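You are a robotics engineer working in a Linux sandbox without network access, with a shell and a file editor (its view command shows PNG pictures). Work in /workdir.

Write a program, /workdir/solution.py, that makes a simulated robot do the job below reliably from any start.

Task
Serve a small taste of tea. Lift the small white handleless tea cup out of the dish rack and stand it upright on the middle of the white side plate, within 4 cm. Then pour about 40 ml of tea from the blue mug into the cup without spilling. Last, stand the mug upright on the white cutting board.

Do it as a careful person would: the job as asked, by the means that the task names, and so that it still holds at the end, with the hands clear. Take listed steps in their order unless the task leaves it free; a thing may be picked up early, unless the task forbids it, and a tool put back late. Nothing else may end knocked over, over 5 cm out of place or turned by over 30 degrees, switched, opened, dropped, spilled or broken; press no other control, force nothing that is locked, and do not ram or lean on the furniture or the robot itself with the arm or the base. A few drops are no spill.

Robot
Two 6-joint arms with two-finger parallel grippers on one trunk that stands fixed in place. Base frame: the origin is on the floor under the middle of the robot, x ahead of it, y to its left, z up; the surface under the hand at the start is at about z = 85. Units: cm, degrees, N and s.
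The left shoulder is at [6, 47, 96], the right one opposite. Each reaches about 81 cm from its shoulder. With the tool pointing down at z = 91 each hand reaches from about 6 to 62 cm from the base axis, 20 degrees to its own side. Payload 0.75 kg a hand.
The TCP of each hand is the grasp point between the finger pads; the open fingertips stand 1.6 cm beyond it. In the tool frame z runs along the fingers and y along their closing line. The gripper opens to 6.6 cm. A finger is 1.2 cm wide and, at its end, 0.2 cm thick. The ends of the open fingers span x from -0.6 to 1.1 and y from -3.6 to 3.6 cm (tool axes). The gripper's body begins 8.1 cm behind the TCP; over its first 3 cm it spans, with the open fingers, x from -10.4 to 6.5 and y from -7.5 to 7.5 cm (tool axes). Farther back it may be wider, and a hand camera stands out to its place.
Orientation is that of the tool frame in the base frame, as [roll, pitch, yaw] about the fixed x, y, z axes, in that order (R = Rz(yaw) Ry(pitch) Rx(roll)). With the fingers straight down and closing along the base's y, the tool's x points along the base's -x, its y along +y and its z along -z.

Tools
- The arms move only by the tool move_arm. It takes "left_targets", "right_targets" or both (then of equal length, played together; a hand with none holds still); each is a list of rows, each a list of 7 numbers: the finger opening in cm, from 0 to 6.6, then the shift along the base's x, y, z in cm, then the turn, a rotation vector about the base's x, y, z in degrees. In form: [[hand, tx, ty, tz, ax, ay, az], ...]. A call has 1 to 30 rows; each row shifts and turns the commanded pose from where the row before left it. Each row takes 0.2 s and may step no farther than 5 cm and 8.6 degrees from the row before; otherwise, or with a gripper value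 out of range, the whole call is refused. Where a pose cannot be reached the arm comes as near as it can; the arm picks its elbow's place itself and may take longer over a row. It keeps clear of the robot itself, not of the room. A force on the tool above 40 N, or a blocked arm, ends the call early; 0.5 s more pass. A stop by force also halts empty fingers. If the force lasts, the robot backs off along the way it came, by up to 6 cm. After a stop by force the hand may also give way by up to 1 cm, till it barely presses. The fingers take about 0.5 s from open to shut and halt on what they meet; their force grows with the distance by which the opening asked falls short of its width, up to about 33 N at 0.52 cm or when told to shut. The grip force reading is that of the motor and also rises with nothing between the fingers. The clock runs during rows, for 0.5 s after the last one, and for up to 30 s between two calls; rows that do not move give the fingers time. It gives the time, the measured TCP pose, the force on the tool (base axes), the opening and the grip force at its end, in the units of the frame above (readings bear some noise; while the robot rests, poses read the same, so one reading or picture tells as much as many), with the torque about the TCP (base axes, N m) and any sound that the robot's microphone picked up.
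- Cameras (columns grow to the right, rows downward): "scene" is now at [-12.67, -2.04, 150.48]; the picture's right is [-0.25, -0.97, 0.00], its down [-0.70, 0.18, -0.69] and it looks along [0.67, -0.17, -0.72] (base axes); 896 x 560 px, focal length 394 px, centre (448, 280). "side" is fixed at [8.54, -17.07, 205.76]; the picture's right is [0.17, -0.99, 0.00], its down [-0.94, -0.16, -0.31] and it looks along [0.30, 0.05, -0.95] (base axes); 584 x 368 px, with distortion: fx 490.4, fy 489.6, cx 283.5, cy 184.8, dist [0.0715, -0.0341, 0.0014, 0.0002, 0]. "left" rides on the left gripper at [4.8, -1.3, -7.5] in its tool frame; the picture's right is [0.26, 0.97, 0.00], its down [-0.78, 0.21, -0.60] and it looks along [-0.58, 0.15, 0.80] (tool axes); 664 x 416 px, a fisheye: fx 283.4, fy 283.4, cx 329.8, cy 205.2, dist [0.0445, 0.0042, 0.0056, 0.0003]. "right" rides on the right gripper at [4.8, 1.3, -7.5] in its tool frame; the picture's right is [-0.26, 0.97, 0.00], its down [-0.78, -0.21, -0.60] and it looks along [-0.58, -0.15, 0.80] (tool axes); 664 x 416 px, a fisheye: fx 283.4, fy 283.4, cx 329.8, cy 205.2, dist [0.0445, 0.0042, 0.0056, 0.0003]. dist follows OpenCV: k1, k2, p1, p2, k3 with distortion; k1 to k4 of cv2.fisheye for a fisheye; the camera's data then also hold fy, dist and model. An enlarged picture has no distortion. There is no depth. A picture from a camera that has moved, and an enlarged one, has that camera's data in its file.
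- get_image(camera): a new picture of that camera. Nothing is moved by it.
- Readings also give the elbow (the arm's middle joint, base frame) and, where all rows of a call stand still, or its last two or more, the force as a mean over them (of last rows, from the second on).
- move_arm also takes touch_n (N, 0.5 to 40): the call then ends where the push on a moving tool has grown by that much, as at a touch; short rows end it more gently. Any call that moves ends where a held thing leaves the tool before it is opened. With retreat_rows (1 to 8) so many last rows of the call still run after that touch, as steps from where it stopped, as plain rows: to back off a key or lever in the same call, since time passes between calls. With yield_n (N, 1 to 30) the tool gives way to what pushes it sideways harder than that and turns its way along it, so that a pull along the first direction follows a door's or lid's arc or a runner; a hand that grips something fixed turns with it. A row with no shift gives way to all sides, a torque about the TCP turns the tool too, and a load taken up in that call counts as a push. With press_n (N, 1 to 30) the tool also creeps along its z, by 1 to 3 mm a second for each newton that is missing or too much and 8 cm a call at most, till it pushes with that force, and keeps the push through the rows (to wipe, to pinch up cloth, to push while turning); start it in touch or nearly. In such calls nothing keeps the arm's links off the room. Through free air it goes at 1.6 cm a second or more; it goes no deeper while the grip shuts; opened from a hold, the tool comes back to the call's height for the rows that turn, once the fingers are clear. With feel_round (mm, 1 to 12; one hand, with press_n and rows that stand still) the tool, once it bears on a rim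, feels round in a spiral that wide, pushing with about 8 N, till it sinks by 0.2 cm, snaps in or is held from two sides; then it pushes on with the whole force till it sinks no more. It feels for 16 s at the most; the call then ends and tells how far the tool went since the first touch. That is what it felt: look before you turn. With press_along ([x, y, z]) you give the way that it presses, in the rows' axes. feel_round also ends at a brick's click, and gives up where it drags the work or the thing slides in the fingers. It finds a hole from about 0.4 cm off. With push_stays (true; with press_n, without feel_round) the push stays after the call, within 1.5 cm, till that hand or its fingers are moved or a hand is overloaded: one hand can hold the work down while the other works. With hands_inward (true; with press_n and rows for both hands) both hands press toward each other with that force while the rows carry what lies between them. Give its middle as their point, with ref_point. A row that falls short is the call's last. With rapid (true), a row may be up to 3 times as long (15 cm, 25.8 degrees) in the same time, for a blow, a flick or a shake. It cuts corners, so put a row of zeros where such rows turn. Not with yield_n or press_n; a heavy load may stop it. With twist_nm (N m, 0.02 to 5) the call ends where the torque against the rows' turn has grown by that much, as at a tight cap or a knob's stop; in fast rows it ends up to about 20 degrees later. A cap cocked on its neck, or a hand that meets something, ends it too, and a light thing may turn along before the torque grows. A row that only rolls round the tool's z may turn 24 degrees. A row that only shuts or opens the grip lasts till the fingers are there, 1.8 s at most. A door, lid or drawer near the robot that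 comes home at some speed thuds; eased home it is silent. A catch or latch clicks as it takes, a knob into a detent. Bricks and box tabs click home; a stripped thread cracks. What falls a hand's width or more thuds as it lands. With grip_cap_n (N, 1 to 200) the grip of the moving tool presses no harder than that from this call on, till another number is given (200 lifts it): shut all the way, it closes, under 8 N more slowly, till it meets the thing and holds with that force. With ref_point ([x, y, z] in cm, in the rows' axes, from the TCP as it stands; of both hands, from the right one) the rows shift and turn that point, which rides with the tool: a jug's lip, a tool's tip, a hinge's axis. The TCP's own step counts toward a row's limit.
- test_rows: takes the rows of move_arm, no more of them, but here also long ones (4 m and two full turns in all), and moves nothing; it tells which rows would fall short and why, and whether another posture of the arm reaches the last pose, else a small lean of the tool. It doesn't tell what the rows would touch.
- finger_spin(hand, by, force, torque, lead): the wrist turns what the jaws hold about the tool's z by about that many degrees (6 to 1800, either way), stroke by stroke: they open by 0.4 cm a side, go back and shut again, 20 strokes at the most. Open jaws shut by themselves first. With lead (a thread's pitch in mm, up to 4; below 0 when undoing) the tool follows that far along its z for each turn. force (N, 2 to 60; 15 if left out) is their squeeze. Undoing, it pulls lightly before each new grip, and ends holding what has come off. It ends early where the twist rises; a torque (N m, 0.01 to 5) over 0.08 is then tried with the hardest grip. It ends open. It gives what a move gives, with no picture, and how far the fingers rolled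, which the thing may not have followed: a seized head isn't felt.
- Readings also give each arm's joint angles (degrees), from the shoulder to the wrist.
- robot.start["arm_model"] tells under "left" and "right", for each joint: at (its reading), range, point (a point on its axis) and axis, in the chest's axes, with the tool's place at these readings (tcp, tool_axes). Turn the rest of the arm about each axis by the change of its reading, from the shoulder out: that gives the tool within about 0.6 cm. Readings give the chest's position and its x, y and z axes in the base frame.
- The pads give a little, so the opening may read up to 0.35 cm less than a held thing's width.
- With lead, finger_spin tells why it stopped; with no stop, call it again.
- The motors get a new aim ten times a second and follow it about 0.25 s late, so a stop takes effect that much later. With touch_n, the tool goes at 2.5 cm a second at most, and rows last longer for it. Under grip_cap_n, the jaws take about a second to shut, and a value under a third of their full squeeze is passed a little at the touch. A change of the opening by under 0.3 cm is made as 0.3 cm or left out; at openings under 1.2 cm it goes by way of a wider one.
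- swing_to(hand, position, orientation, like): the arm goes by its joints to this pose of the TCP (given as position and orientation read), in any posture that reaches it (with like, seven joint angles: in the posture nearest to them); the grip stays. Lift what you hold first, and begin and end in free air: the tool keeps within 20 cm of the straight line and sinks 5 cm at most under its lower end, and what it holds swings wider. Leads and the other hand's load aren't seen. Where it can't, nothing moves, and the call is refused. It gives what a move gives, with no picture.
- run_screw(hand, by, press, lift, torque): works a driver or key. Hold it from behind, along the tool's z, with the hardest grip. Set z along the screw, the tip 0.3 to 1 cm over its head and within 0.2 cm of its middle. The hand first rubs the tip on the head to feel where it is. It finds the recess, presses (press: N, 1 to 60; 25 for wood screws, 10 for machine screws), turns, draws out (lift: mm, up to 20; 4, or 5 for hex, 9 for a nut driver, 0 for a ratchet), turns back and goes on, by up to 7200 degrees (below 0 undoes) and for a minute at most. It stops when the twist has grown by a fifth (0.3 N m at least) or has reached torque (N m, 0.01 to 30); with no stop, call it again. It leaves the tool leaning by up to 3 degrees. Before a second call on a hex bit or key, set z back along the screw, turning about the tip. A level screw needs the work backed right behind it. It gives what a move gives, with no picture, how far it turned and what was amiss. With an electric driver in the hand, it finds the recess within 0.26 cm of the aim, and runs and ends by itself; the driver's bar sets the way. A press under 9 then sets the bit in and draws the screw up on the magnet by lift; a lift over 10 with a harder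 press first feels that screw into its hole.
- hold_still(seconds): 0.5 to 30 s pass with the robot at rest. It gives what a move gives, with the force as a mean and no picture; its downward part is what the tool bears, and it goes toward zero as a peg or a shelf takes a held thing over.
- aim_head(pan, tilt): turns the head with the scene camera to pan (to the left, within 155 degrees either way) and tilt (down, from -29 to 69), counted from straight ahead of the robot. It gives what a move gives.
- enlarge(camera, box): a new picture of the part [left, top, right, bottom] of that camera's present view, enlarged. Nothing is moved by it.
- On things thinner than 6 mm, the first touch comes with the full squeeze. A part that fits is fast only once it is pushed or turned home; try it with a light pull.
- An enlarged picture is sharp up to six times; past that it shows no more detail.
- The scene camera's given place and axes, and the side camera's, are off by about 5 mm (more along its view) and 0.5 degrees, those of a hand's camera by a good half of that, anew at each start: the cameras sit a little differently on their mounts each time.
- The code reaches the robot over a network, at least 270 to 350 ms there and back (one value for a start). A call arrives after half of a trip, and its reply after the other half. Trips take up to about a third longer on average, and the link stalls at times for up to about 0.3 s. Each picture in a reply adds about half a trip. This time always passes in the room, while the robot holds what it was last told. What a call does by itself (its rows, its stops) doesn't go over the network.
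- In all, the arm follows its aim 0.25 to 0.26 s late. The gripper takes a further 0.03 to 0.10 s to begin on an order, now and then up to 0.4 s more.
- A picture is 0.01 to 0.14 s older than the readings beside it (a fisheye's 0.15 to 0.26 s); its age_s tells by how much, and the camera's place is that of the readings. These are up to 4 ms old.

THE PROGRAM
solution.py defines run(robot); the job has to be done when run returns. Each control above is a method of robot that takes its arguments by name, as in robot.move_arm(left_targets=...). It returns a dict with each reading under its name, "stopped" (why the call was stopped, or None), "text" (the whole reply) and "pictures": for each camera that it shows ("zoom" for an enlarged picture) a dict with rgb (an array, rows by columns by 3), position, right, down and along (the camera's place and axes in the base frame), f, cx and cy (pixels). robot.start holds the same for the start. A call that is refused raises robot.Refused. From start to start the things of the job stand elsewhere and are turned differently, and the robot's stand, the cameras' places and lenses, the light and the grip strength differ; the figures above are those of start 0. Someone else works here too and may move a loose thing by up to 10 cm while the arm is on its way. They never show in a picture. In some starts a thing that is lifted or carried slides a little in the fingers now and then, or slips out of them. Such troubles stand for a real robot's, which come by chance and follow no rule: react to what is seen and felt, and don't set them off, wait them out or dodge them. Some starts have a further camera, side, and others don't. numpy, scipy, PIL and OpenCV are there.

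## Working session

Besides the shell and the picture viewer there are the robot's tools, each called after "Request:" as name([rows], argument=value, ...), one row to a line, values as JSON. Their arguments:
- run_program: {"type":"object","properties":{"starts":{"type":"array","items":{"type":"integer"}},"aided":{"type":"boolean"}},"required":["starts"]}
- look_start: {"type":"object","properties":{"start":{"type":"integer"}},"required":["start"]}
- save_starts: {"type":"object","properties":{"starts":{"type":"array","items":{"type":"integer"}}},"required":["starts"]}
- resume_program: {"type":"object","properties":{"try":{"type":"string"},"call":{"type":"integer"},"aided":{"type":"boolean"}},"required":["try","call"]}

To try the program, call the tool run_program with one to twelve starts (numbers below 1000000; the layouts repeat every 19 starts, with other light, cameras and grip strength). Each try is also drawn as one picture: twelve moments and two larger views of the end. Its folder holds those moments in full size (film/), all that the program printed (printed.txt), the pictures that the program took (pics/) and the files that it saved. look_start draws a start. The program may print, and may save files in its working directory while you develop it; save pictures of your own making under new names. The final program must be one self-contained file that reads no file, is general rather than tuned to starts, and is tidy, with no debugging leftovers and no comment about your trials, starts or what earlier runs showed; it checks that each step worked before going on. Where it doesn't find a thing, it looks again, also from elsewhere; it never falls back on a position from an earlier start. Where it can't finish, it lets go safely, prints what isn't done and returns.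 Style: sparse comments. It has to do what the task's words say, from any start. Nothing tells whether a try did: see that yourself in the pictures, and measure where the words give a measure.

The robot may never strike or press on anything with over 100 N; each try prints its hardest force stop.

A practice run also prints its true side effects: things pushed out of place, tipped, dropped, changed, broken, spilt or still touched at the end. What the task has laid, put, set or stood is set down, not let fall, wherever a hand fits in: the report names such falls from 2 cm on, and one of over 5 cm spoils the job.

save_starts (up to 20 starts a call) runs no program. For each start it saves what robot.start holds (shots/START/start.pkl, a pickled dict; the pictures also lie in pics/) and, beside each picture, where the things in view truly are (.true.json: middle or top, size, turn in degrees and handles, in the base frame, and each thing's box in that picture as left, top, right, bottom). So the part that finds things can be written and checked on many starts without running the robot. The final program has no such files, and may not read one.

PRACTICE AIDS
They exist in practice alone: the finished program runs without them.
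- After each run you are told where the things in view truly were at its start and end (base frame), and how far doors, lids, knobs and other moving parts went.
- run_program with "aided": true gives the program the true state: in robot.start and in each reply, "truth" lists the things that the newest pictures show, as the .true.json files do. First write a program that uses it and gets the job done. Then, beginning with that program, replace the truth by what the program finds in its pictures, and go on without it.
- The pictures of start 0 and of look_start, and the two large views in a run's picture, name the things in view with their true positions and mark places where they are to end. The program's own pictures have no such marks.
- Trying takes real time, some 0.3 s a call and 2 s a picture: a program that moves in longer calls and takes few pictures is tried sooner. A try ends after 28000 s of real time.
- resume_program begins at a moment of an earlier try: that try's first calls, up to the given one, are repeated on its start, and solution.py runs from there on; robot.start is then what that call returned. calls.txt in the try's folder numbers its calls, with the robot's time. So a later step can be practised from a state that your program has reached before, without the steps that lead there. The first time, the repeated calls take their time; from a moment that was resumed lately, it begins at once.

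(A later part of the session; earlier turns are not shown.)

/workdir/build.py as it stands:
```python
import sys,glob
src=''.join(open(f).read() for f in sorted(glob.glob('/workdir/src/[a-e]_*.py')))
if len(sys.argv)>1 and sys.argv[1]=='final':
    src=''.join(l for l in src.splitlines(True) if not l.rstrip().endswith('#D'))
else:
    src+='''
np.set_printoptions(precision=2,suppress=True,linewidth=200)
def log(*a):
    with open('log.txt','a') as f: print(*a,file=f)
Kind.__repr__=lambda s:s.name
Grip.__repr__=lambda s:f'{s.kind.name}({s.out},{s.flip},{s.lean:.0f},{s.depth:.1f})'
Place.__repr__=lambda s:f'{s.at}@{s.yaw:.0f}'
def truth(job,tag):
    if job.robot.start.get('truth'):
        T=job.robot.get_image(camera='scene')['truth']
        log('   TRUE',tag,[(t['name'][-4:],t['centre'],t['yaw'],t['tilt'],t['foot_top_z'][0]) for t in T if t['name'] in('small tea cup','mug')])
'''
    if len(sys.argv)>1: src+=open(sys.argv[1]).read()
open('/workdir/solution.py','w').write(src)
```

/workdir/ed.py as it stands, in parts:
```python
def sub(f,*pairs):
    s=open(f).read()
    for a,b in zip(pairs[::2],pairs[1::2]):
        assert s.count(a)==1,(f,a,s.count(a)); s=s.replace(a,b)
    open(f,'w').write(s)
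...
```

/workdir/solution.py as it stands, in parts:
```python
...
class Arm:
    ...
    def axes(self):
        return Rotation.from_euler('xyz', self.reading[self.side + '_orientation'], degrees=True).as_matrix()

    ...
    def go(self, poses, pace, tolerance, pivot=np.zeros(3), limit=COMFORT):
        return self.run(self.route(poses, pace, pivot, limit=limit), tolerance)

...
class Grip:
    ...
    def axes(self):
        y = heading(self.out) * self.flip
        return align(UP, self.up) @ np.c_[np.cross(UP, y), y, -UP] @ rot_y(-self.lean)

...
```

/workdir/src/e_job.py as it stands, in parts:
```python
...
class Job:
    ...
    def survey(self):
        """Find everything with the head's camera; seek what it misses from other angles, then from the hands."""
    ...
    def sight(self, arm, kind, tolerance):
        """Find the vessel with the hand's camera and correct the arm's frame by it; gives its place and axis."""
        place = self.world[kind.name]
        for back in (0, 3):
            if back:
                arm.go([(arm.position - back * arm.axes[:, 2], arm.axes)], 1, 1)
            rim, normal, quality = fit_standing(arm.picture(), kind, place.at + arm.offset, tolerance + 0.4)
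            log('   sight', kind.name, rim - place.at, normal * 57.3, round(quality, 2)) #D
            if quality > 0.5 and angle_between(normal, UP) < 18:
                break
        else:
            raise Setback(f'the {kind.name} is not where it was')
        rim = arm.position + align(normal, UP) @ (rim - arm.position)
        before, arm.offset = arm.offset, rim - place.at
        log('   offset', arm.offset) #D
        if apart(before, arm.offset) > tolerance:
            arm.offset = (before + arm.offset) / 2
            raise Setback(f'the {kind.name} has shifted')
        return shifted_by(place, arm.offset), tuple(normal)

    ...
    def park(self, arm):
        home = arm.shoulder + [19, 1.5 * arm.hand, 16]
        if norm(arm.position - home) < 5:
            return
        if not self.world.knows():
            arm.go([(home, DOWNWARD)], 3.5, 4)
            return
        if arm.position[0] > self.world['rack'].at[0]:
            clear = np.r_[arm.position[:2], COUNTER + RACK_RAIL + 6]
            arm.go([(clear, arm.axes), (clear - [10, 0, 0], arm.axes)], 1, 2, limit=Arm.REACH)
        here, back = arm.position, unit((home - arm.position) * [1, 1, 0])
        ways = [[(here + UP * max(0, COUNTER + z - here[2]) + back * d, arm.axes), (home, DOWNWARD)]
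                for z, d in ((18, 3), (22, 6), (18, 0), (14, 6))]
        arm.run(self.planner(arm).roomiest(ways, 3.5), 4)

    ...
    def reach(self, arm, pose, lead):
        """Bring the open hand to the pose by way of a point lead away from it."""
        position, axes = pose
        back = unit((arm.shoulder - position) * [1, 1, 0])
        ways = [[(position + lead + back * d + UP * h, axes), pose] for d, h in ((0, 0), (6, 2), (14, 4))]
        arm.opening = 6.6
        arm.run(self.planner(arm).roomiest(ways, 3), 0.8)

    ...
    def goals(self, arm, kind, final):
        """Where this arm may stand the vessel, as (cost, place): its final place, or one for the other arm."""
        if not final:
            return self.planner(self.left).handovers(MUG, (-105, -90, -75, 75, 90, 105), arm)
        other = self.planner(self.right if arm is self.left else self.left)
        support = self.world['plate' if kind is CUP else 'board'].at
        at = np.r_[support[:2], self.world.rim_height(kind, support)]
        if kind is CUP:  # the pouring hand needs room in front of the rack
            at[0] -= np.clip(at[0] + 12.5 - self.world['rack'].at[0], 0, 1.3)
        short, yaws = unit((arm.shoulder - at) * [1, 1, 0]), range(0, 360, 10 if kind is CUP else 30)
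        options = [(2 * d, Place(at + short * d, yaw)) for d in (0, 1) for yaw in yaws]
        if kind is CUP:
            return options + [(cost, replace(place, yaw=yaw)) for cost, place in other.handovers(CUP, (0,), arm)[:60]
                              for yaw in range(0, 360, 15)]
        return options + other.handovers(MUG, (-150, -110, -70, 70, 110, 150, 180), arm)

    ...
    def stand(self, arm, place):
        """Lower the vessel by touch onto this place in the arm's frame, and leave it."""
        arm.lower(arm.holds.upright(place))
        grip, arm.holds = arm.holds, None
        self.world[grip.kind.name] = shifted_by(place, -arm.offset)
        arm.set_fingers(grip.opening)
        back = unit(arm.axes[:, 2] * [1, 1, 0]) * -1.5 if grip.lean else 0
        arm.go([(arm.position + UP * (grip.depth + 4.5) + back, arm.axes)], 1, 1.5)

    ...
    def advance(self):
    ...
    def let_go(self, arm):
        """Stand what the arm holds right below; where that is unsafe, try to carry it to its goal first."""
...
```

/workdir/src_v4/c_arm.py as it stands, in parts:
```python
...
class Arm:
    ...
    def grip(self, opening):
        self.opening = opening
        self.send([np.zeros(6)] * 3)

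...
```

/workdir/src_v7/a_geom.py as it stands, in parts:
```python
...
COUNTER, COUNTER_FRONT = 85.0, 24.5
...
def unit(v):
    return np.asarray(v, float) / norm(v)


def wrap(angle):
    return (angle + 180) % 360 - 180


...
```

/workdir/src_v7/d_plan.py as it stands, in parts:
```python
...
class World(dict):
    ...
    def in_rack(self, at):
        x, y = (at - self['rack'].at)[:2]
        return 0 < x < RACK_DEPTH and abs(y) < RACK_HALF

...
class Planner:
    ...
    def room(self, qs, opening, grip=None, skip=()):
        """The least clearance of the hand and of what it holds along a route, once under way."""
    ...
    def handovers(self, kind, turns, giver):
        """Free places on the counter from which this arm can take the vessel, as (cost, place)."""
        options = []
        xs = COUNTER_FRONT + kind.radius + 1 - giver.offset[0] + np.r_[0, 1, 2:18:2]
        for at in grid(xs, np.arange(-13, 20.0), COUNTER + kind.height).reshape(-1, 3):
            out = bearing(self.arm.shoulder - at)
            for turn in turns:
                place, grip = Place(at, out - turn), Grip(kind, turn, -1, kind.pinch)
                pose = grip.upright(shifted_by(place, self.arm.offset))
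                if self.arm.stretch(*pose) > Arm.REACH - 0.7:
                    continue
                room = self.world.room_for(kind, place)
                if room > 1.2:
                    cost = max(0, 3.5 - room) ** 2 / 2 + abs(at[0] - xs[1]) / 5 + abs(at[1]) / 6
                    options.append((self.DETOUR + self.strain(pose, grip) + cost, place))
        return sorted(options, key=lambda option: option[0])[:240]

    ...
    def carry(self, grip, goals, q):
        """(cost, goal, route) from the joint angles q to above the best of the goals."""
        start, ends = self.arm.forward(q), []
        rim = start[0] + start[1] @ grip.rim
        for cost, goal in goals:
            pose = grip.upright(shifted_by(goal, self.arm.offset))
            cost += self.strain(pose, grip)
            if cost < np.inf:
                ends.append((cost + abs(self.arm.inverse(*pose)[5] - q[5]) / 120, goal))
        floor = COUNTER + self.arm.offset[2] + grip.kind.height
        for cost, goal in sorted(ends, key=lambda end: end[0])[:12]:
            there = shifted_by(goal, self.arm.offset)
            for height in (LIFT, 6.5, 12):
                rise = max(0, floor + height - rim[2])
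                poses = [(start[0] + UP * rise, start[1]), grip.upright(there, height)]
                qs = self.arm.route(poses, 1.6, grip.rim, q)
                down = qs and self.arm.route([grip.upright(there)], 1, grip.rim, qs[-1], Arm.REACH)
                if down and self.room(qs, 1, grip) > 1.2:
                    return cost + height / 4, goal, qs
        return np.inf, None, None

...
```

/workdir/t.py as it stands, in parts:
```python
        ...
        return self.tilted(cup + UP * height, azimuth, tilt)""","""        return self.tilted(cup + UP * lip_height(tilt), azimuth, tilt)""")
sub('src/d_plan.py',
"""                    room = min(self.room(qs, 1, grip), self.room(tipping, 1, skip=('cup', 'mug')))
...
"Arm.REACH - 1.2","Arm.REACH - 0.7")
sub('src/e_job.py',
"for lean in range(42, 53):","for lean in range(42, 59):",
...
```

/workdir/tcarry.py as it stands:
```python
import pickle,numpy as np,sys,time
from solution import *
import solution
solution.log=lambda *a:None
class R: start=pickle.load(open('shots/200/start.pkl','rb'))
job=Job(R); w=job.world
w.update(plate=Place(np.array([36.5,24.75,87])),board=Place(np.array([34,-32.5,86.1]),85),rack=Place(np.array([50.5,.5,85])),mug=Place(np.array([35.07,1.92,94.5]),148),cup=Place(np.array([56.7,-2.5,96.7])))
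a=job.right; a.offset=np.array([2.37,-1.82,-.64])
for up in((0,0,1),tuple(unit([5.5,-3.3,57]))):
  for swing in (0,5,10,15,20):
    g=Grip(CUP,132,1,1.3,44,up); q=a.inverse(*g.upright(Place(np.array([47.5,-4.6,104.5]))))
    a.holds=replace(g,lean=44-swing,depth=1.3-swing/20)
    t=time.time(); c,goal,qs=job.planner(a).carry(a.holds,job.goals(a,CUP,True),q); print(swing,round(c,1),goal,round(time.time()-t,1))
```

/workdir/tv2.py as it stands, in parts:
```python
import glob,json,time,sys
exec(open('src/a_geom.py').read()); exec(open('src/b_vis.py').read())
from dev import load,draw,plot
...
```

```bash
cd /workdir && python3 - <<'E'
from ed import *
sub('src/d_plan.py',
"cost = max(0, 3.5 - room) ** 2 / 2 +","cost = max(0, 4 - room) ** 2 +",
'''        floor = COUNTER + self.arm.offset[2] + grip.kind.height
''','''        floor = COUNTER + self.arm.offset[2] + grip.kind.height
        needed = np.clip(self.room([q], 1, grip) - 0.4, 0.2, 1.2)  # less where it begins in a tight spot
''',
"if down and self.room(qs, 1, grip) > 1.2:","if down and self.room(qs, 1, grip) > needed:")
E
python3 build.py; python3 tcarry.py; sed -n 1,200p dry.py | head -90
```

```text
0 26.4 [26.23 12.   92.  ]@15 0.4
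5 26.2 [26.23 12.   92.  ]@15 0.4
10 26.1 [26.23 12.   92.  ]@30 0.4
15 26.1 [26.23 12.   92.  ]@30 0.4
20 26.4 [26.23 -5.   92.  ]@15 0.4
0 26.4 [26.23 -5.   92.  ]@15 0.4
5 26.2 [26.23 12.   92.  ]@15 0.5
10 26.1 [26.23 12.   92.  ]@15 0.5
15 26.1 [26.23 12.   92.  ]@15 0.5
20 26.4 [26.23 -5.   92.  ]@15 0.4
import sys,pickle,json,time
import numpy as np
import solution as S
from solution import *
VERB='-v' in sys.argv
S.log=(lambda *a:print('     ',*a)) if VERB else (lambda *a:None)
def layout(i):
    s=pickle.load(open(f'shots/{i}/start.pkl','rb')); T={}
    for c in s['pictures']:
        for t in json.load(open(f'shots/{i}/pics/000_{c}.true.json'))['things']: T.setdefault(t['name'],t)
    m=np.array(T['mug']['centre'])-1.9*heading(T['mug']['yaw']); m[2]=94.5
    c=np.array(T['small tea cup']['centre']); c[2]=96.7
    W=dict(mug=Place(m,T['mug']['yaw']),cup=Place(c),plate=Place(np.r_[T['side plate']['top'][:2],87]),board=Place(np.array(T['board']['top']),T['board']['yaw']),rack=Place(np.array([51.5,c[1]+3.3,85])),eye=Place(np.array([-12.5,0,150.5])))
    s.pop('pictures'); return s,W
class R:
    Refused=ZeroDivisionError
def setq(a,q):
    P,A=a.forward(q); a.reading=dict(a.reading); a.reading[a.side+'_joint angles']=np.insert(q*a.signs,2,0); a.reading[a.side+'_position']=P
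    a.reading[a.side+'_orientation']=Rotation.from_matrix(A).as_euler('xyz',degrees=True); a.reading[a.side+'_opening']=GAP
GAP=float(([a[2:] for a in sys.argv if a.startswith('-g')]+[.9])[0]); ROWS=[0]; JOB=[None]; WORST=[]
def follow(a,qs):
    ROWS[0]+=len(qs); j=JOB[0]
    if len(qs)>3 and 'rack' in j.world and not(a.holds and j.world.in_rack(a.position)) and not j.world.in_rack(a.forward(qs[-1])[0]):
        WORST.append((float(round(j.planner(a).room(list(qs[1:-2]),a.opening,a.holds),1)),sys._getframe(2).f_code.co_name,sys._getframe(3).f_code.co_name,len(j.story)))
    setq(a,qs[-1])
S.truth=lambda *a:None
Arm.follow=follow; Arm.send=lambda a,rows:None; Arm.trace=lambda a,p:None
def lower(a,pose): a.go([pose],1,1,limit=58)
Arm.lower=lower
class J(Job):
    def survey(s):
        for a in s.arms: s.park(a)
        s.world.update(s.W); s.W={}; s.in_mug=s.in_mug or 70
    def seek(s,*a): return []
    def locate_cup(s): s.in_cup=40; return True
    def sight(s,arm,kind,t): return shifted_by(s.world[kind.name],arm.offset)
    def check_held(s,*a): return True
    def measure_lip(s,arm): return UP*lip_height(60),60
    def stand(s,arm,g):
        grip=arm.holds; s.story.append(f'{arm.side[0]}:{grip.kind.name}({grip.out},{grip.flip}{",L%d"%grip.lean if grip.lean else ""})->{g.at[0]:.0f},{g.at[1]:.0f}@{wrap(g.yaw):.0f}'); Job.stand(s,arm,g)
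args=[a for a in sys.argv[1:] if a[0]!='-']
jit=[a for a in sys.argv if a.startswith('-j')]
rng=np.random.default_rng(int(jit[0][2:]) if jit else 0)
for i in map(int,args) if args else range(19):
    R.start,W=layout(i); j=J(R); j.W=W; j.story=[]; JOB[0]=j; ROWS[0]=0; WORST.clear(); t=time.time()
    if jit:
        e=rng.uniform(-1,1,3)*[1.5,1,0]
        for k in W: W[k].at=W[k].at+e
        for a in j.arms: a.offset=-e+rng.uniform(-1,1,3)*[.8,.8,.8]
    mv=[a[2:] for a in sys.argv if a.startswith('-m')]
    def nudge(name):
        w=j.world; kind={'mug':MUG,'cup':CUP}.get(name)
        for _ in range(200):
            at=w[name].at+heading(rng.uniform(0,360))*rng.uniform(5,10); yaw=w[name].yaw+rng.uniform(-20,20)
            if kind: ok=at[0]>COUNTER_FRONT+kind.radius and w.clearance(placed(vessel_balls(kind),at,rot_z(yaw)),(name,'counter'))>.8
            else:
                b=np.c_[ring(at,UP,10,24) if name=='plate' else at+(grid(np.linspace(-15,15,9),np.linspace(-9.5,9.5,6),0).reshape(-1,3))@rot_z(yaw).T]; b=np.c_[b[:,:2],0*b[:,0]+86,0*b[:,0]]
                ok=b[:,0].min()>23 and w.clearance(b,(name,'counter'))>.3
            if ok: w[name]=Place(at,yaw); j.story.append(f'[{name}>{at[0]:.0f},{at[1]:.0f}@{yaw:.0f}]'); return
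    try:
        for k in range(8):
            j.survey()
            if mv and k==(mv[0]!='plate') and (mv[0]!='cup' or j.cup_miss()>5): nudge(mv[0])
            if not j.remaining(): break
            j.advance()
    except Setback as e:
        import traceback; j.story.append(f'SETBACK {e} '+str([(f.name,f.lineno) for f in traceback.extract_tb(e.__traceback__)][2:]))
    print(i,' '.join(j.story),'rows',ROWS[0],'room',min(WORST,default=0),f'{time.time()-t:.0f}s',j.remaining() or '')
```

```bash
cd /workdir && sed -i 's/def sight(s,arm,kind,t): return shifted_by(s.world\[kind.name\],arm.offset)/def sight(s,arm,kind,t): return shifted_by(s.world[kind.name],arm.offset),TUP[0]/; s/^GAP=/TUP=[(0,0,1)]; GAP=/; s/^        for k in W: W\[k\].at=W\[k\].at+e/&\n        TUP[0]=tuple(unit(UP+np.radians(rng.uniform(-3,9))*heading(-48)+np.radians(rng.uniform(-3,3))*heading(42)))/' dry.py && export OMP_NUM_THREADS=1 OPENBLAS_NUM_THREADS=1 && (python3 dry.py -j8 > /tmp/d1 & python3 dry.py -j9 -g0.4 > /tmp/d2; wait); cut -c1-210 /tmp/d1; grep -c . /tmp/d2; grep -E "SETBACK|\['the" /tmp/d2 | cut -c1-250
```

```text
0 r:cup(132,1,L42)->34,9@20 r:mug(-148,-1)->29,-7@-156 l:mug(-90,-1)->29,-7@171 r:mug(170,-1)->37,-40@120 rows 486 room (-2.4, 'clasp', 'take', 1) 7s 
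1 r:cup(132,1,L42)->38,15@20 r:mug(60,-1)->30,0@-169 l:mug(-60,-1)->30,-1@172 r:mug(60,1)->37,-30@150 rows 476 room (-2.4, 'clasp', 'take', 1) 9s 
2 r:cup(132,1,L42)->38,11@20 r:mug(148,-1)->29,-4@-171 l:mug(-60,-1)->29,-3@172 r:mug(-60,1)->41,-46@120 rows 478 room (-2.4, 'clasp', 'take', 1) 10s 
3 r:cup(132,1,L42)->36,12@20 r:mug(104,1)->29,-3@8 l:mug(105,-1)->29,-5@-8 r:mug(148,1)->42,-43@-60 rows 486 room (-2.4, 'clasp', 'take', 1) 8s 
4 r:cup(132,1,L42)->29,9@-15 l:cup(180,-1)->36,24@10 l:mug(-120,-1)->30,-0@-47 r:mug(-126,1)->41,-36@-90 rows 438 room (-2.4, 'clasp', 'take', 2) 10s 
5 r:cup(132,1,L42)->29,6@0 l:cup(60,1)->34,20@20 l:mug(120,-1)->30,0@62 r:mug(-126,-1)->38,-40@0 rows 471 room (-2.4, 'clasp', 'take', 2) 11s 
6 r:cup(132,1,L42)->35,15@20 r:mug(-82,1)->30,-2@-137 l:mug(-105,-1)->29,-1@-47 r:mug(-170,1)->40,-43@-90 rows 456 room (-2.4, 'clasp', 'take', 1) 11s 
7 r:cup(132,1,L42)->30,-0@15 l:cup(90,1)->37,18@40 r:mug(148,1)->30,-0@26 l:mug(90,-1)->30,1@134 r:mug(126,-1)->41,-35@90 rows 518 room (-2.4, 'clasp', 'take', 2) 29s 
8 r:cup(132,1,L42)->29,0@30 l:cup(180,-1)->35,24@50 l:mug(-120,-1)->30,1@-46 r:mug(-126,1)->47,-40@-90 rows 473 room (-2.4, 'clasp', 'take', 2) 19s 
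9 r:cup(132,1,L42)->39,15@20 r:mug(-60,1)->30,-0@-140 l:mug(-60,-1)->30,-1@173 r:mug(126,-1)->40,-41@120 rows 463 room (-2.4, 'clasp', 'take', 1) 9s 
10 r:cup(132,1,L42)->37,13@20 r:mug(126,1)->30,-3@11 l:mug(120,-1)->30,-3@-9 r:mug(170,1)->42,-42@-60 rows 478 room (-2.4, 'clasp', 'take', 1) 10s 
11 r:cup(132,1,L42)->29,12@0 l:cup(180,-1)->37,24@20 l:mug(-60,-1)->29,2@-46 r:mug(-60,-1)->35,-33@-90 rows 466 room (-2.4, 'clasp', 'take', 2) 10s 
12 r:cup(132,1,L42)->40,10@20 r:mug(82,1)->30,-5@10 l:mug(105,-1)->29,-3@-8 r:mug(-60,-1)->37,-39@-60 rows 476 room (-2.4, 'clasp', 'take', 1) 11s 
13 r:cup(132,1,L42)->29,4@15 l:cup(90,1)->40,19@40 r:mug(126,-1)->30,-0@-168 l:mug(-60,-1)->30,3@-44 r:mug(-60,-1)->39,-33@-90 rows 506 room (-2.4, 'clasp', 'take', 2) 20s 
14 r:cup(132,1,L42)->30,0@15 l:cup(60,1)->37,17@40 r:mug(104,-1)->30,0@-169 l:mug(-75,-1)->29,2@-45 r:mug(-60,-1)->41,-47@-120 rows 520 room (-2.4, 'clasp', 'take', 2) 29s 
15 r:cup(132,1,L49)->30,1@-45 l:cup(150,1)->36,23@-20 r:mug(60,1)->30,1@-166 l:mug(-60,-1)->30,3@-48 r:mug(-60,-1)->39,-36@-90 rows 530 room (-2.4, 'clasp', 'take', 2) 25s 
16 r:cup(132,1,L42)->37,12@20 r:mug(-60,1)->29,-4@-170 l:mug(-75,-1)->29,-5@170 r:mug(-170,-1)->38,-33@120 rows 465 room (-2.4, 'clasp', 'take', 1) 8s 
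17 r:cup(132,1,L42)->30,-0@15 l:cup(150,-1)->40,26@40 r:mug(126,1)->30,-0@43 l:mug(120,-1)->30,-0@63 r:mug(104,1)->40,-36@30 rows 517 room (-2.4, 'clasp', 'take', 2) 28s 
18 r:cup(132,1,L42)->38,14@20 r:mug(148,1)->30,-2@10 l:mug(120,-1)->30,-3@-8 r:mug(-60,-1)->43,-39@-60 rows 474 room (-2.4, 'clasp', 'take', 1) 10s 
19
```

```bash
cd /workdir && cat > t_rack.py <<'E'

def run(robot):
    job=Job(robot)
    for i in range(3):
        try:
            for arm in job.arms:
                if arm.holds: job.let_go(arm)
            job.survey()
            if not job.world.in_rack(job.world['cup'].at): break
            job.advance(); truth(job,'stood'); break
        except Setback as s: print('Setback',s)
E
python3 build.py t_rack.py; cat > rk.sh <<'E'
for d in runs/$1_*; do echo "== ${d#*start}: $(grep -B1 '  gap' $d/log.txt | head -2 | sed -E 's/right at \[[^]]*\]//; s/q \[.*//; s/ +/ /g' | tr '\n' ' ')"; grep -B1 -E "TRUE (lifted|over)" $d/log.txt | sed -E "s/, \('mug.*//; s/right at \[[^]]*\]//; s/ +/ /g; s/ t [0-9.]+//; s/q \[[^]]*\]//; s/[(),']//g; s/TRUE//; s/\[ cup//; s/^ (plate|board).*//; s/corr//" | grep -v '^--' | tr '\n' ' ' | cut -c1-420; echo; done
E
```

```text
(no output)
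```

Request:
run_program(starts=[1002,1021,1040,1033,1041,1022,1004,1011], aided=true)

```text
start 1002: the program ran to its end; ended at 69 s after 44 calls; force stops 0; side effects: none; picture: runs/051_start1002/film.png
truly, at the start (base frame, cm): small tea cup middle [58.0, -7.8, 93.2], turned -90.0 degrees; side plate top [37.2, 18.1, 85.6], turned -109.0 degrees; mug middle [31.5, -18.2, 89.7], turned 151.0 degrees; board top [40.7, -46.9, 86.1], turned -40.0 degrees; beaded rice bowl middle [62.1, -16.3, 123.6], turned -60.0 degrees; plastic board middle [40.7, -46.9, 85.5], turned -40.0 degrees; beaded rice bowl middle [60.3, -17.8, 92.8], turned -90.0 degrees; dish rack middle [63.0, -4.2, 106.0], turned -90.0 degrees; side plate middle [37.2, 18.1, 86.0], turned -109.0 degrees
truly, at the end (base frame, cm): small tea cup middle [29.9, -0.6, 88.5], turned -72.0 degrees; side plate top [37.2, 18.1, 85.6], turned -109.0 degrees; mug middle [31.5, -18.2, 89.7], turned 151.0 degrees; board top [40.7, -46.9, 86.1], turned -40.0 degrees; side plate middle [37.2, 18.1, 86.0], turned -109.0 degrees; cream soup bowl middle [60.2, 1.4, 96.4], turned -90.0 degrees; cream soup bowl middle [60.2, 1.5, 95.1], turned -90.0 degrees; cream soup bowl middle [60.2, 1.5, 97.8], turned -90.0 degrees; cream soup bowl middle [60.3, 1.5, 93.7], turned -90.0 degrees; cream soup bowl middle [60.2, 1.5, 92.4], turned -90.0 degrees; beaded rice bowl middle [60.3, -17.8, 92.8], turned -90.0 degrees; dish rack middle [63.0, -4.2, 106.0], turned -90.0 degrees; patterned side plate middle [69.1, -7.0, 94.6], turned -99.0 degrees
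truly, parts that move: rice cooker heat dial turns from 210 (shut) to 0 (open) degrees: 210 at the start, 210 to 210 on the way, 210 at the end

start 1021: the program ran to its end; ended at 70 s after 47 calls; force stops 0; side effects: none; picture: runs/051_start1021/film.png
truly, at the start (base frame, cm): small tea cup middle [58.0, -7.8, 93.2], turned -90.0 degrees; side plate top [37.2, 18.1, 85.6], turned -109.0 degrees; mug middle [31.5, -18.2, 89.7], turned 151.0 degrees; board top [40.7, -46.9, 86.1], turned -40.0 degrees; beaded rice bowl middle [62.1, -16.3, 123.6], turned -60.0 degrees; dish rack middle [63.0, -4.2, 106.0], turned -90.0 degrees; beaded rice bowl middle [60.3, -17.8, 92.8], turned -90.0 degrees; cream soup bowl middle [60.2, 1.5, 97.8], turned -90.0 degrees; cream soup bowl middle [60.2, 1.4, 96.4], turned -90.0 degrees; plastic board middle [40.7, -46.9, 85.5], turned -40.0 degrees; side plate middle [37.2, 18.1, 86.0], turned -109.0 degrees; cream soup bowl middle [60.2, 1.5, 95.1], turned -90.0 degrees; cream soup bowl middle [60.3, 1.5, 93.7], turned -90.0 degrees
truly, at the end (base frame, cm): small tea cup middle [29.8, -1.0, 88.5], turned -42.0 degrees; side plate top [37.2, 18.1, 85.6], turned -109.0 degrees; mug middle [31.5, -18.2, 89.7], turned 151.0 degrees; side plate middle [37.2, 18.1, 86.0], turned -109.0 degrees; cream soup bowl middle [60.3, 1.7, 95.1], turned -87.0 degrees; cream soup bowl middle [60.3, 1.6, 92.4], turned -89.0 degrees; cream soup bowl middle [60.4, 1.6, 93.7], turned -87.0 degrees; cream soup bowl middle [60.4, 1.8, 96.4], turned -86.0 degrees; cream soup bowl middle [60.4, 1.9, 97.8], turned -86.0 degrees; beaded rice bowl middle [60.3, -17.8, 92.8], turned -90.0 degrees; dish rack middle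 [63.0, -4.2, 106.0], turned -90.0 degrees; patterned side plate middle [69.1, -7.0, 94.5], turned -99.0 degrees
truly, parts that move: rice cooker heat dial turns from 210 (shut) to 0 (open) degrees: 210 at the start, 210 to 210 on the way, 210 at the end

start 1040: the program ran to its end; ended at 75 s after 47 calls; force stops 0; side effects: none; picture: runs/051_start1040/film.png
truly, at the start (base frame, cm): small tea cup middle [58.0, -7.8, 93.2], turned -90.0 degrees; side plate top [37.2, 18.1, 85.6], turned -109.0 degrees; mug middle [31.5, -18.2, 89.7], turned 151.0 degrees; board top [40.7, -46.9, 86.1], turned -40.0 degrees; beaded rice bowl middle [62.1, -16.3, 123.6], turned -60.0 degrees; dish rack middle [63.0, -4.2, 106.0], turned -90.0 degrees; beaded rice bowl middle [60.3, -17.8, 92.8], turned -90.0 degrees; plastic board middle [40.7, -46.9, 85.5], turned -40.0 degrees; side plate middle [37.2, 18.1, 86.0], turned -109.0 degrees; cream soup bowl middle [60.2, 1.5, 97.8], turned -90.0 degrees; cream soup bowl middle [60.2, 1.4, 96.4], turned -90.0 degrees
truly, at the end (base frame, cm): small tea cup middle [30.4, 0.8, 88.5], turned -65.0 degrees; side plate top [37.2, 18.1, 85.6], turned -109.0 degrees; mug middle [31.5, -18.2, 89.7], turned 151.0 degrees; board top [40.7, -46.9, 86.1], turned -40.0 degrees; side plate middle [37.2, 18.1, 86.0], turned -109.0 degrees; cream soup bowl middle [60.2, 1.5, 95.1], turned -90.0 degrees; cream soup bowl middle [60.2, 1.4, 96.4], turned -90.0 degrees; cream soup bowl middle [60.2, 1.5, 97.8], turned -90.0 degrees; cream soup bowl middle [60.2, 1.5, 93.7], turned -90.0 degrees; cream soup bowl middle [60.2, 1.5, 92.4], turned -90.0 degrees; beaded rice bowl middle [60.3, -17.8, 92.8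], turned -90.0 degrees; dish rack middle [63.0, -4.2, 106.0], turned -90.0 degrees; patterned side plate middle [69.1, -7.0, 94.6], turned -99.0 degrees
truly, parts that move: rice cooker heat dial turns from 210 (shut) to 0 (open) degrees: 210 at the start, 210 to 210 on the way, 210 at the end; left store cupboard door turns from 0 (shut) to 108 (open) degrees: 0 at the start, 0 to 0 on the way, 0 at the end

start 1033: the program ran to its end; ended at 77 s after 50 calls; force stops 0; side effects: none; picture: runs/051_start1033/film.png
truly, at the start (base frame, cm): small tea cup middle [58.0, -2.8, 93.2], turned -90.0 degrees; side plate top [37.8, 17.5, 85.6], turned -84.0 degrees; mug middle [42.9, -14.4, 89.7], turned 36.0 degrees; board top [40.8, -34.4, 86.1], turned -174.0 degrees; beaded rice bowl middle [62.1, -11.3, 123.6], turned -60.0 degrees; plastic board middle [40.8, -34.4, 85.5], turned -174.0 degrees; beaded rice bowl middle [60.3, -12.8, 92.8], turned -90.0 degrees; dish rack middle [63.0, 0.8, 106.0], turned -90.0 degrees; side plate middle [37.8, 17.5, 86.0], turned -84.0 degrees
truly, at the end (base frame, cm): small tea cup middle [29.5, 1.0, 88.5], turned -60.0 degrees; side plate top [37.8, 17.5, 85.6], turned -84.0 degrees; mug middle [42.9, -14.4, 89.7], turned 36.0 degrees; board top [40.8, -34.4, 86.1], turned -174.0 degrees; side plate middle [37.8, 17.5, 86.0], turned -84.0 degrees; cream soup bowl middle [60.2, 6.4, 96.4], turned -90.0 degrees; cream soup bowl middle [60.2, 6.5, 95.1], turned -90.0 degrees; cream soup bowl middle [60.2, 6.5, 97.8], turned -90.0 degrees; cream soup bowl middle [60.3, 6.5, 93.7], turned -90.0 degrees; cream soup bowl middle [60.2, 6.5, 92.4], turned -90.0 degrees; beaded rice bowl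 middle [60.3, -12.9, 92.8], turned -90.0 degrees; plastic board middle [40.8, -34.4, 85.5], turned -174.0 degrees; dish rack middle [63.0, 0.8, 106.0], turned -90.0 degrees; patterned side plate middle [69.1, -2.0, 94.6], turned -99.0 degrees
truly, parts that move: rice cooker heat dial turns from 210 (shut) to 0 (open) degrees: 210 at the start, 210 to 210 on the way, 210 at the end

start 1041: the program ran to its end; ended at 80 s after 45 calls; force stops 0; side effects: none; picture: runs/051_start1041/film.png
truly, at the start (base frame, cm): small tea cup middle [58.0, 2.2, 93.2], turned -90.0 degrees; side plate top [36.7, 22.1, 85.6], turned 9.0 degrees; mug middle [39.5, -6.3, 89.7], turned 179.0 degrees; board top [39.8, -36.2, 86.1], turned 37.0 degrees; side plate middle [36.7, 22.1, 86.0], turned 9.0 degrees; beaded rice bowl middle [62.1, -6.3, 123.6], turned -60.0 degrees; dish rack middle [63.0, 5.8, 106.0], turned -90.0 degrees; cream soup bowl middle [60.2, 11.5, 97.8], turned -90.0 degrees; cream soup bowl middle [60.2, 11.4, 96.4], turned -90.0 degrees; cream soup bowl middle [60.2, 11.5, 95.1], turned -90.0 degrees; cream soup bowl middle [60.3, 11.5, 93.7], turned -90.0 degrees; cream soup bowl middle [60.3, 11.5, 92.4], turned -90.0 degrees; plastic board middle [39.8, -36.2, 85.5], turned 37.0 degrees; beaded rice bowl middle [60.3, -7.8, 92.8], turned -90.0 degrees
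truly, at the end (base frame, cm): small tea cup middle [29.2, 1.2, 88.5], turned -133.0 degrees; side plate top [36.7, 22.1, 85.6], turned 9.0 degrees; mug middle [39.5, -6.3, 89.7], turned 179.0 degrees; board top [39.8, -36.2, 86.1], turned 37.0 degrees; side plate middle [36.7, 22.1, 86.0], turned 9.0 degrees; cream soup bowl middle [60.2, 11.5, 97.8], turned -90.0 degrees; cream soup bowl middle [60.2, 11.4, 96.4], turned -90.0 degrees; cream soup bowl middle [60.2, 11.5, 95.1], turned -90.0 degrees; cream soup bowl middle [60.2, 11.5, 93.7], turned -90.0 degrees; cream soup bowl middle [60.2, 11.5, 92.4], turned -90.0 degrees; beaded rice bowl middle [60.3, -7.8, 92.8], turned -90.0 degrees; dish rack middle [63.0, 5.8, 106.0], turned -90.0 degrees; patterned side plate middle [69.1, 3.0, 94.6], turned -99.0 degrees; plastic board middle [39.8, -36.2, 85.5], turned 37.0 degrees; beaded rice bowl middle [62.1, -6.3, 123.6], turned -60.0 degrees
truly, parts that move: rice cooker heat dial turns from 210 (shut) to 0 (open) degrees: 210 at the start, 210 to 210 on the way, 210 at the end

start 1022: the program ran to its end; ended at 69 s after 45 calls; force stops 0; side effects: none; picture: runs/051_start1022/film.png
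truly, at the start (base frame, cm): small tea cup middle [58.0, 2.2, 93.2], turned -90.0 degrees; side plate top [36.7, 22.1, 85.6], turned 9.0 degrees; mug middle [39.5, -6.3, 89.7], turned 179.0 degrees; board top [39.8, -36.2, 86.1], turned 37.0 degrees; beaded rice bowl middle [62.1, -6.3, 123.6], turned -60.0 degrees; plastic board middle [39.8, -36.2, 85.5], turned 37.0 degrees; beaded rice bowl middle [60.3, -7.8, 92.8], turned -90.0 degrees; side plate middle [36.7, 22.1, 86.0], turned 9.0 degrees; dish rack middle [63.0, 5.8, 106.0], turned -90.0 degrees
truly, at the end (base frame, cm): small tea cup middle [29.0, 1.6, 88.5], turned -67.0 degrees; side plate top [36.7, 22.1, 85.6], turned 9.0 degrees; mug middle [39.5, -6.3, 89.7], turned 179.0 degrees; board top [39.8, -36.2, 86.1], turned 37.0 degrees; side plate middle [36.7, 22.1, 86.0], turned 9.0 degrees; beaded rice bowl middle [60.3, -7.8, 92.8], turned -90.0 degrees; cream soup bowl middle [60.2, 11.4, 96.4], turned -90.0 degrees; cream soup bowl middle [60.2, 11.5, 95.1], turned -90.0 degrees; cream soup bowl middle [60.2, 11.5, 97.8], turned -90.0 degrees; cream soup bowl middle [60.3, 11.5, 93.7], turned -90.0 degrees; cream soup bowl middle [60.2, 11.5, 92.4], turned -90.0 degrees; dish rack middle [63.0, 5.8, 106.0], turned -90.0 degrees; plastic board middle [39.8, -36.2, 85.5], turned 37.0 degrees; patterned side plate middle [69.1, 3.0, 94.6], turned -99.0 degrees
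truly, parts that move: rice cooker heat dial turns from 210 (shut) to 0 (open) degrees: 210 at the start, 210 to 210 on the way, 210 at the end

start 1004: the program ran to its end; ended at 74 s after 45 calls; force stops 0; side effects: none; picture: runs/051_start1004/film.png
truly, at the start (base frame, cm): small tea cup middle [58.0, -2.8, 93.2], turned -90.0 degrees; side plate top [36.2, 11.1, 85.6], turned -3.0 degrees; mug middle [33.0, -6.9, 89.7], turned 178.0 degrees; board top [37.4, -34.0, 86.1], turned -4.0 degrees; beaded rice bowl middle [62.1, -11.3, 123.6], turned -60.0 degrees; plastic board middle [37.4, -34.0, 85.5], turned -4.0 degrees; dish rack middle [63.0, 0.7, 106.0], turned -90.0 degrees; side plate middle [36.2, 11.1, 86.0], turned -3.0 degrees; beaded rice bowl middle [60.3, -12.8, 92.8], turned -90.0 degrees; cream soup bowl middle [60.2, 6.5, 97.8], turned -90.0 degrees; cream soup bowl middle [60.2, 6.4, 96.4], turned -90.0 degrees
truly, at the end (base frame, cm): small tea cup middle [35.4, 9.8, 89.1], turned -53.0 degrees; side plate top [36.2, 11.1, 85.6], turned -3.0 degrees; mug middle [33.0, -6.9, 89.7], turned 178.0 degrees; board top [37.4, -34.0, 86.1], turned -4.0 degrees; side plate middle [36.2, 11.1, 86.0], turned -3.0 degrees; cream soup bowl middle [60.2, 6.4, 97.8], turned -90.0 degrees; cream soup bowl middle [60.2, 6.4, 96.4], turned -90.0 degrees; cream soup bowl middle [60.2, 6.4, 95.1], turned -90.0 degrees; cream soup bowl middle [60.2, 6.4, 93.7], turned -90.0 degrees; cream soup bowl middle [60.2, 6.5, 92.4], turned -90.0 degrees; dish rack middle [63.0, 0.7, 106.0], turned -90.0 degrees; beaded rice bowl middle [60.3, -12.8, 92.8], turned -90.0 degrees; patterned side plate middle [69.1, -2.0, 94.6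], turned -99.0 degrees; beaded rice bowl middle [62.1, -11.3, 123.6], turned -60.0 degrees
truly, parts that move: rice cooker heat dial turns from 210 (shut) to 0 (open) degrees: 210 at the start, 210 to 210 on the way, 210 at the end

start 1011: the program ran to its end; ended at 103 s after 66 calls; force stops 0; side effects: none; picture: runs/051_start1011/film.png
truly, at the start (base frame, cm): small tea cup middle [58.0, -2.8, 93.2], turned -90.0 degrees; side plate top [35.9, 23.6, 85.6], turned 72.0 degrees; mug middle [33.6, -1.6, 89.7], turned -42.0 degrees; board top [40.5, -36.7, 86.1], turned -3.0 degrees; beaded rice bowl middle [62.1, -11.3, 123.6], turned -60.0 degrees; side plate middle [35.9, 23.6, 86.0], turned 72.0 degrees; dish rack middle [63.0, 0.8, 106.0], turned -90.0 degrees; plastic board middle [40.5, -36.7, 85.5], turned -3.0 degrees; cream soup bowl middle [60.2, 6.5, 97.8], turned -90.0 degrees; beaded rice bowl middle [60.3, -12.8, 92.8], turned -90.0 degrees; cream soup bowl middle [60.2, 6.4, 96.4], turned -90.0 degrees; cream soup bowl middle [60.2, 6.5, 95.1], turned -90.0 degrees; cream soup bowl middle [60.3, 6.5, 93.7], turned -90.0 degrees; cream soup bowl middle [60.3, 6.5, 92.4], turned -90.0 degrees
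truly, at the end (base frame, cm): small tea cup middle [27.9, 8.8, 88.5], turned -91.0 degrees; side plate top [35.9, 23.6, 85.6], turned 72.0 degrees; mug middle [33.6, -1.6, 89.7], turned -42.0 degrees; board top [40.5, -36.7, 86.1], turned -3.0 degrees; side plate middle [35.9, 23.6, 86.0], turned 72.0 degrees; cream soup bowl middle [60.2, 6.4, 96.4], turned -90.0 degrees; cream soup bowl middle [60.2, 6.5, 95.1], turned -90.0 degrees; cream soup bowl middle [60.2, 6.5, 97.8], turned -90.0 degrees; cream soup bowl middle [60.2, 6.5, 93.7], turned -90.0 degrees; cream soup bowl middle [60.2, 6.5, 92.4], turned -90.0 degrees; dish rack middle [63.0, 0.8, 106.0], turned -90.0 degrees; beaded rice bowl middle [60.3, -12.8, 92.8], turned -90.0 degrees
truly, parts that move: rice cooker heat dial turns from 210 (shut) to 0 (open) degrees: 210 at the start, 210 to 210 on the way, 210 at the end
```

```bash
cd /workdir && bash rk.sh 051
```

```text
== 1002:  miss [-0.1 -0.16 -0.48] corr 0   gap 0.85 [0.01 0.14 0.24] 
 miss [-0.06 -0.13 -0.37]  1  gap 0.58   lifted  [57.8 -8.3 98.5] -92.0 10 94.3  miss [-0.02 0.11 0.37]  0  gap 0.58   lifted  [55.8 -8.4 104.4] -87.0 31 99.4  miss [-0.05 0.09 -0.37]  0  gap 0.57   lifted  [46.1 -8.7 104.6] -91.0 10 100.4    over  [29.9 -1.0 92.1] -76.0 2 88.5 

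== 1004:  miss [-0.31 -0.19 -0.88] corr 0   gap 0.87 [0.22 0.21 0.6 ] 
 miss [-0.01 0.16 0.54]  1  gap 0.7   lifted  [57.6 -3.8 97.6] -91.0 5 93.7  miss [ 0.09 -0.37 0.06]  0  gap 0.67   lifted  [55.4 -2.9 104.7] -87.0 29 99.9  miss [ 0.23 0.02 -0.33]  0  gap 0.67   lifted  [45.8 -3.8 104.6] -90.0 7 100.6    over  [36.0 10.9 92.2] -69.0 4 88.3 

== 1011:  miss [-0.09 -0.09 -0.84] corr 0   gap 0.88 [0.08 0.08 0.57] 
 miss [-0.02 0.06 0.38]  1  gap 0.6   lifted  [57.6 -3.7 98.1] -93.0 10 93.9  miss [-0.03 -0.01 0.15]  0  gap 0.59   lifted  [55.0 -3.5 104.3] -89.0 30 99.4  miss [ 0.01 0.12 -0.17]  0  gap 0.58   lifted  [46.0 -3.8 104.4] -92.0 9 100.2    over  [28.0 8.9 100.2] -92.0 3 96.5 

== 1021:  miss [-0.09 -0.07 -0.24] corr 0   gap 1.33 [0.03 0.14 0.2 ] 
 miss [-0.22 0.18 -0.04]  1  gap 0.38   lifted  [59.4 -7.8 98.2] -62.0 23 93.4  miss [ 0.14 -0.31 0.11]  0  gap 0.4   lifted  [56.9 -7.2 104.7] -63.0 40 99.6  miss [ 0.19 0.05 -0.31]  0  gap 0.39   lifted  [47.6 -8.0 104.5] -64.0 18 100.0    over  [30.0 -1.0 92.5] -49.0 4 88.7 

== 1022:  miss [-0.1 -0.03 -0.84] corr 0   gap 0.93 [ 0.18 -0.08 0.81] 
 miss [-0.29 0.08 -0.14]  1  gap 0.67   lifted  [58.1 1.4 98.4] -86.0 11 94.1  miss [ 0.11 -0.38 0. ]  0  gap 0.67   lifted  [55.5 2.4 104.6] -84.0 25 99.8  miss [ 0.06 -0.03 -0.27]  0  gap 0.67   lifted  [45.9 1.8 104.5] -86.0 9 100.4    over  [29.0 1.4 91.3] -70.0 5 87.4 

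== 1033:  miss [ 0. 0. -0.01] corr 0   gap 0.99 [-0. 0.05 -0.13] 
 miss [-0.17 -0.02 -0.2 ]  1  gap 0.63   lifted  [59.1 -3.6 98.5] -81.0 18 93.8  miss [ 0.15 -0.12 0.41]  0  gap 0.63   lifted  [55.9 -3.0 104.6] -75.0 38 99.5  miss [-0.03 0.01 -0.42]  1  gap 0.61   lifted  [47.7 -3.8 104.8] -80.0 19 100.1    over  [29.6 0.2 93.0] -64.0 13 88.6 

== 1040:  miss [-0.08 -0.14 -0.54] corr 0   gap 0.99 [-0.05 0.34 0.38] 
 miss [-0.17 0.15 -0.18]  1  gap 0.7   lifted  [58.2 -8.2 98.6] -81.0 10 94.5  miss [ 0.08 -0.05 0.13]  0  gap 0.7   lifted  [55.8 -7.7 104.9] -80.0 35 100.2  miss [ 0.16 0.09 -0.24]  0  gap 0.68   lifted  [46.4 -8.3 104.8] -81.0 11 100.7    over  [30.2 0.7 92.2] -65.0 8 88.3 

== 1041:  miss [ 0.01 -0.06 -0.37] corr 0   gap 1.04 [0.06 0.15 0.38] 
 miss [-0.13 -0.1 -0.13]  1  gap 0.79   lifted  [58.0 1.7 98.5] -86.0 9 94.4  miss [-0.17 0.26 -0.06]  0  gap 0.79   lifted  [55.9 1.8 104.7] -85.0 22 100.2  miss [ 0.05 0.07 -0.06]  0  gap 0.78   lifted  [46.3 1.7 104.4] -86.0 6 100.5    over  [29.1 1.6 91.5] -130.0 6 87.6 
```

```bash
cd /workdir && python3 - <<'E'
from ed import *
import re,glob
sub('src/a_geom.py','''def wrap(angle):''','''def level(v):
    return unit(np.asarray(v) * [1, 1, 0])


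def wrap(angle):''')
sub('src/e_job.py',
"arm.go([(arm.position - back * arm.axes[:, 2], arm.axes)], 1, 1)","arm.go([(arm.position + back * level(arm.shoulder - arm.position), arm.axes)], 1, 1)",
"unit((home - arm.position) * [1, 1, 0])","level(home - arm.position)",
"unit((arm.shoulder - position) * [1, 1, 0])","level(arm.shoulder - position)",
"unit((arm.shoulder - at) * [1, 1, 0])","level(arm.shoulder - at)",
"unit(arm.axes[:, 2] * [1, 1, 0]) * -1.5","level(arm.axes[:, 2]) * -1.5")
E
python3 build.py final; grep -n "level\b" solution.py; awk 'length>120' solution.py; grep -n "log(\|truth\|#D" solution.py | grep -v np.log; python3 -m pyflakes solution.py 2>/dev/null; grep -n "def sight" -A20 solution.py; grep -n "def take_from_rack" -A36 solution.py; cp solution.py solution_final_b.py
```

```text
60:def level(v):
177:    """Slide level outlines (points, normals) about centre; gives the best score, place and shape index."""
950:                arm.go([(arm.position + back * level(arm.shoulder - arm.position), arm.axes)], 1, 1)
991:        here, back = arm.position, level(home - arm.position)
1013:        back = level(arm.shoulder - position)
1086:        short, yaws = level(arm.shoulder - at), range(0, 360, 10 if kind is CUP else 30)
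1112:        back = level(arm.axes[:, 2]) * -1.5 if grip.lean else 0
945:    def sight(self, arm, kind, tolerance):
946-        """Find the vessel with the hand's camera and correct the arm's frame by it; gives its place and axis."""
947-        place = self.world[kind.name]
948-        for back in (0, 3):
949-            if back:
950-                arm.go([(arm.position + back * level(arm.shoulder - arm.position), arm.axes)], 1, 1)
951-            rim, normal, quality = fit_standing(arm.picture(), kind, place.at + arm.offset, tolerance + 0.4)
952-            if quality > 0.5 and angle_between(normal, UP) < 18:
953-                break
954-        else:
955-            raise Setback(f'the {kind.name} is not where it was')
956-        rim = arm.position + align(normal, UP) @ (rim - arm.position)
957-        before, arm.offset = arm.offset, rim - place.at
958-        if apart(before, arm.offset) > tolerance:
959-            arm.offset = (before + arm.offset) / 2
960-            raise Setback(f'the {kind.name} has shifted')
961-        return shifted_by(place, arm.offset), tuple(normal)
962-
963-    def check_held(self, arm):
964-        """See that the vessel is still in the fingers; where its rim shows, note any slide and give the fit."""
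965-        grip = arm.holds
1045:    def take_from_rack(self, arm):
1046-        """Reach in at a slant between the tiers, pinch the cup's side and draw it out over the rail."""
1047-        slant, inward = 42, heading(0)
1048-
1049-        def slanted(place, up):
1050-            for lean in range(42, 59):
1051-                grip = Grip(CUP, slant + 90, 1, np.interp(lean, (42, 58), (1.3, 0.7)), lean, up)
1052-                if arm.stretch(*grip.upright(place)) < Arm.REACH:
1053-                    return grip
1054-            raise Setback('the cup is too deep in the rack')
1055-
1056-        def lookout(place, up=Grip.up):
1057-            return place.at + UP * 4.5 - heading(slant) * 4, slanted(place, up).axes
1058-
1059-        def raised(back, height, tip):
1060-            """The held cup this far back from its place and above it, its rim tipped toward the robot."""
1061-            turn = rot_y(-tip * (82 - grip.lean) / 40)
1062-            foot = place.at - heading(slant) * 0.9 - inward * back + UP * (height - CUP.height)
1063-            return grip.pose(foot + turn @ UP * CUP.height, turn)
1064-        self.reach(arm, lookout(shifted_by(self.world['cup'], arm.offset)), UP * 2 - inward * 10)
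1065-        arm.go([lookout(*self.sight(arm, CUP, 4))], 1.2, 0.5)
1066-        place, up = self.sight(arm, CUP, 2)
1067-        grip = slanted(place, up)
1068-        place = self.clasp(arm, grip, place, UP * 3.8 - heading(slant) * 1.2)
1069-        # Tipping takes the top of the hand out from under the upper tier, so the cup can pass well over the rail.
1070-        out = self.world['cup'].at[0] - self.world['rack'].at[0] + CUP.radius + 2
1071-        for stage in ([(0, 2, 0), (0, 5, 0)], [(-1, 8, 24), (1, 11.3, 24)], [(out / 2, 11.5, 20), (out, 11, 0)]):
1072-            arm.go([raised(*step) for step in stage], 0.6, 0.6, grip.foot, Arm.REACH - 0.6)
1073-            self.check_held(arm)
1074-        swing = max(0, 29 - 37 * arm.gap)  # the narrower the fingers close, the nearer the cup hangs to their line
1075-        arm.holds = replace(grip, lean=grip.lean - swing, depth=grip.depth - swing / 20)
1076-
1077-    def goals(self, arm, kind, final):
1078-        """Where this arm may stand the vessel, as (cost, place): its final place, or one for the other arm."""
1079-        if not final:
1080-            return self.planner(self.left).handovers(MUG, (-105, -90, -75, 75, 90, 105), arm)
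1081-        other = self.planner(self.right if arm is self.left else self.left)
```

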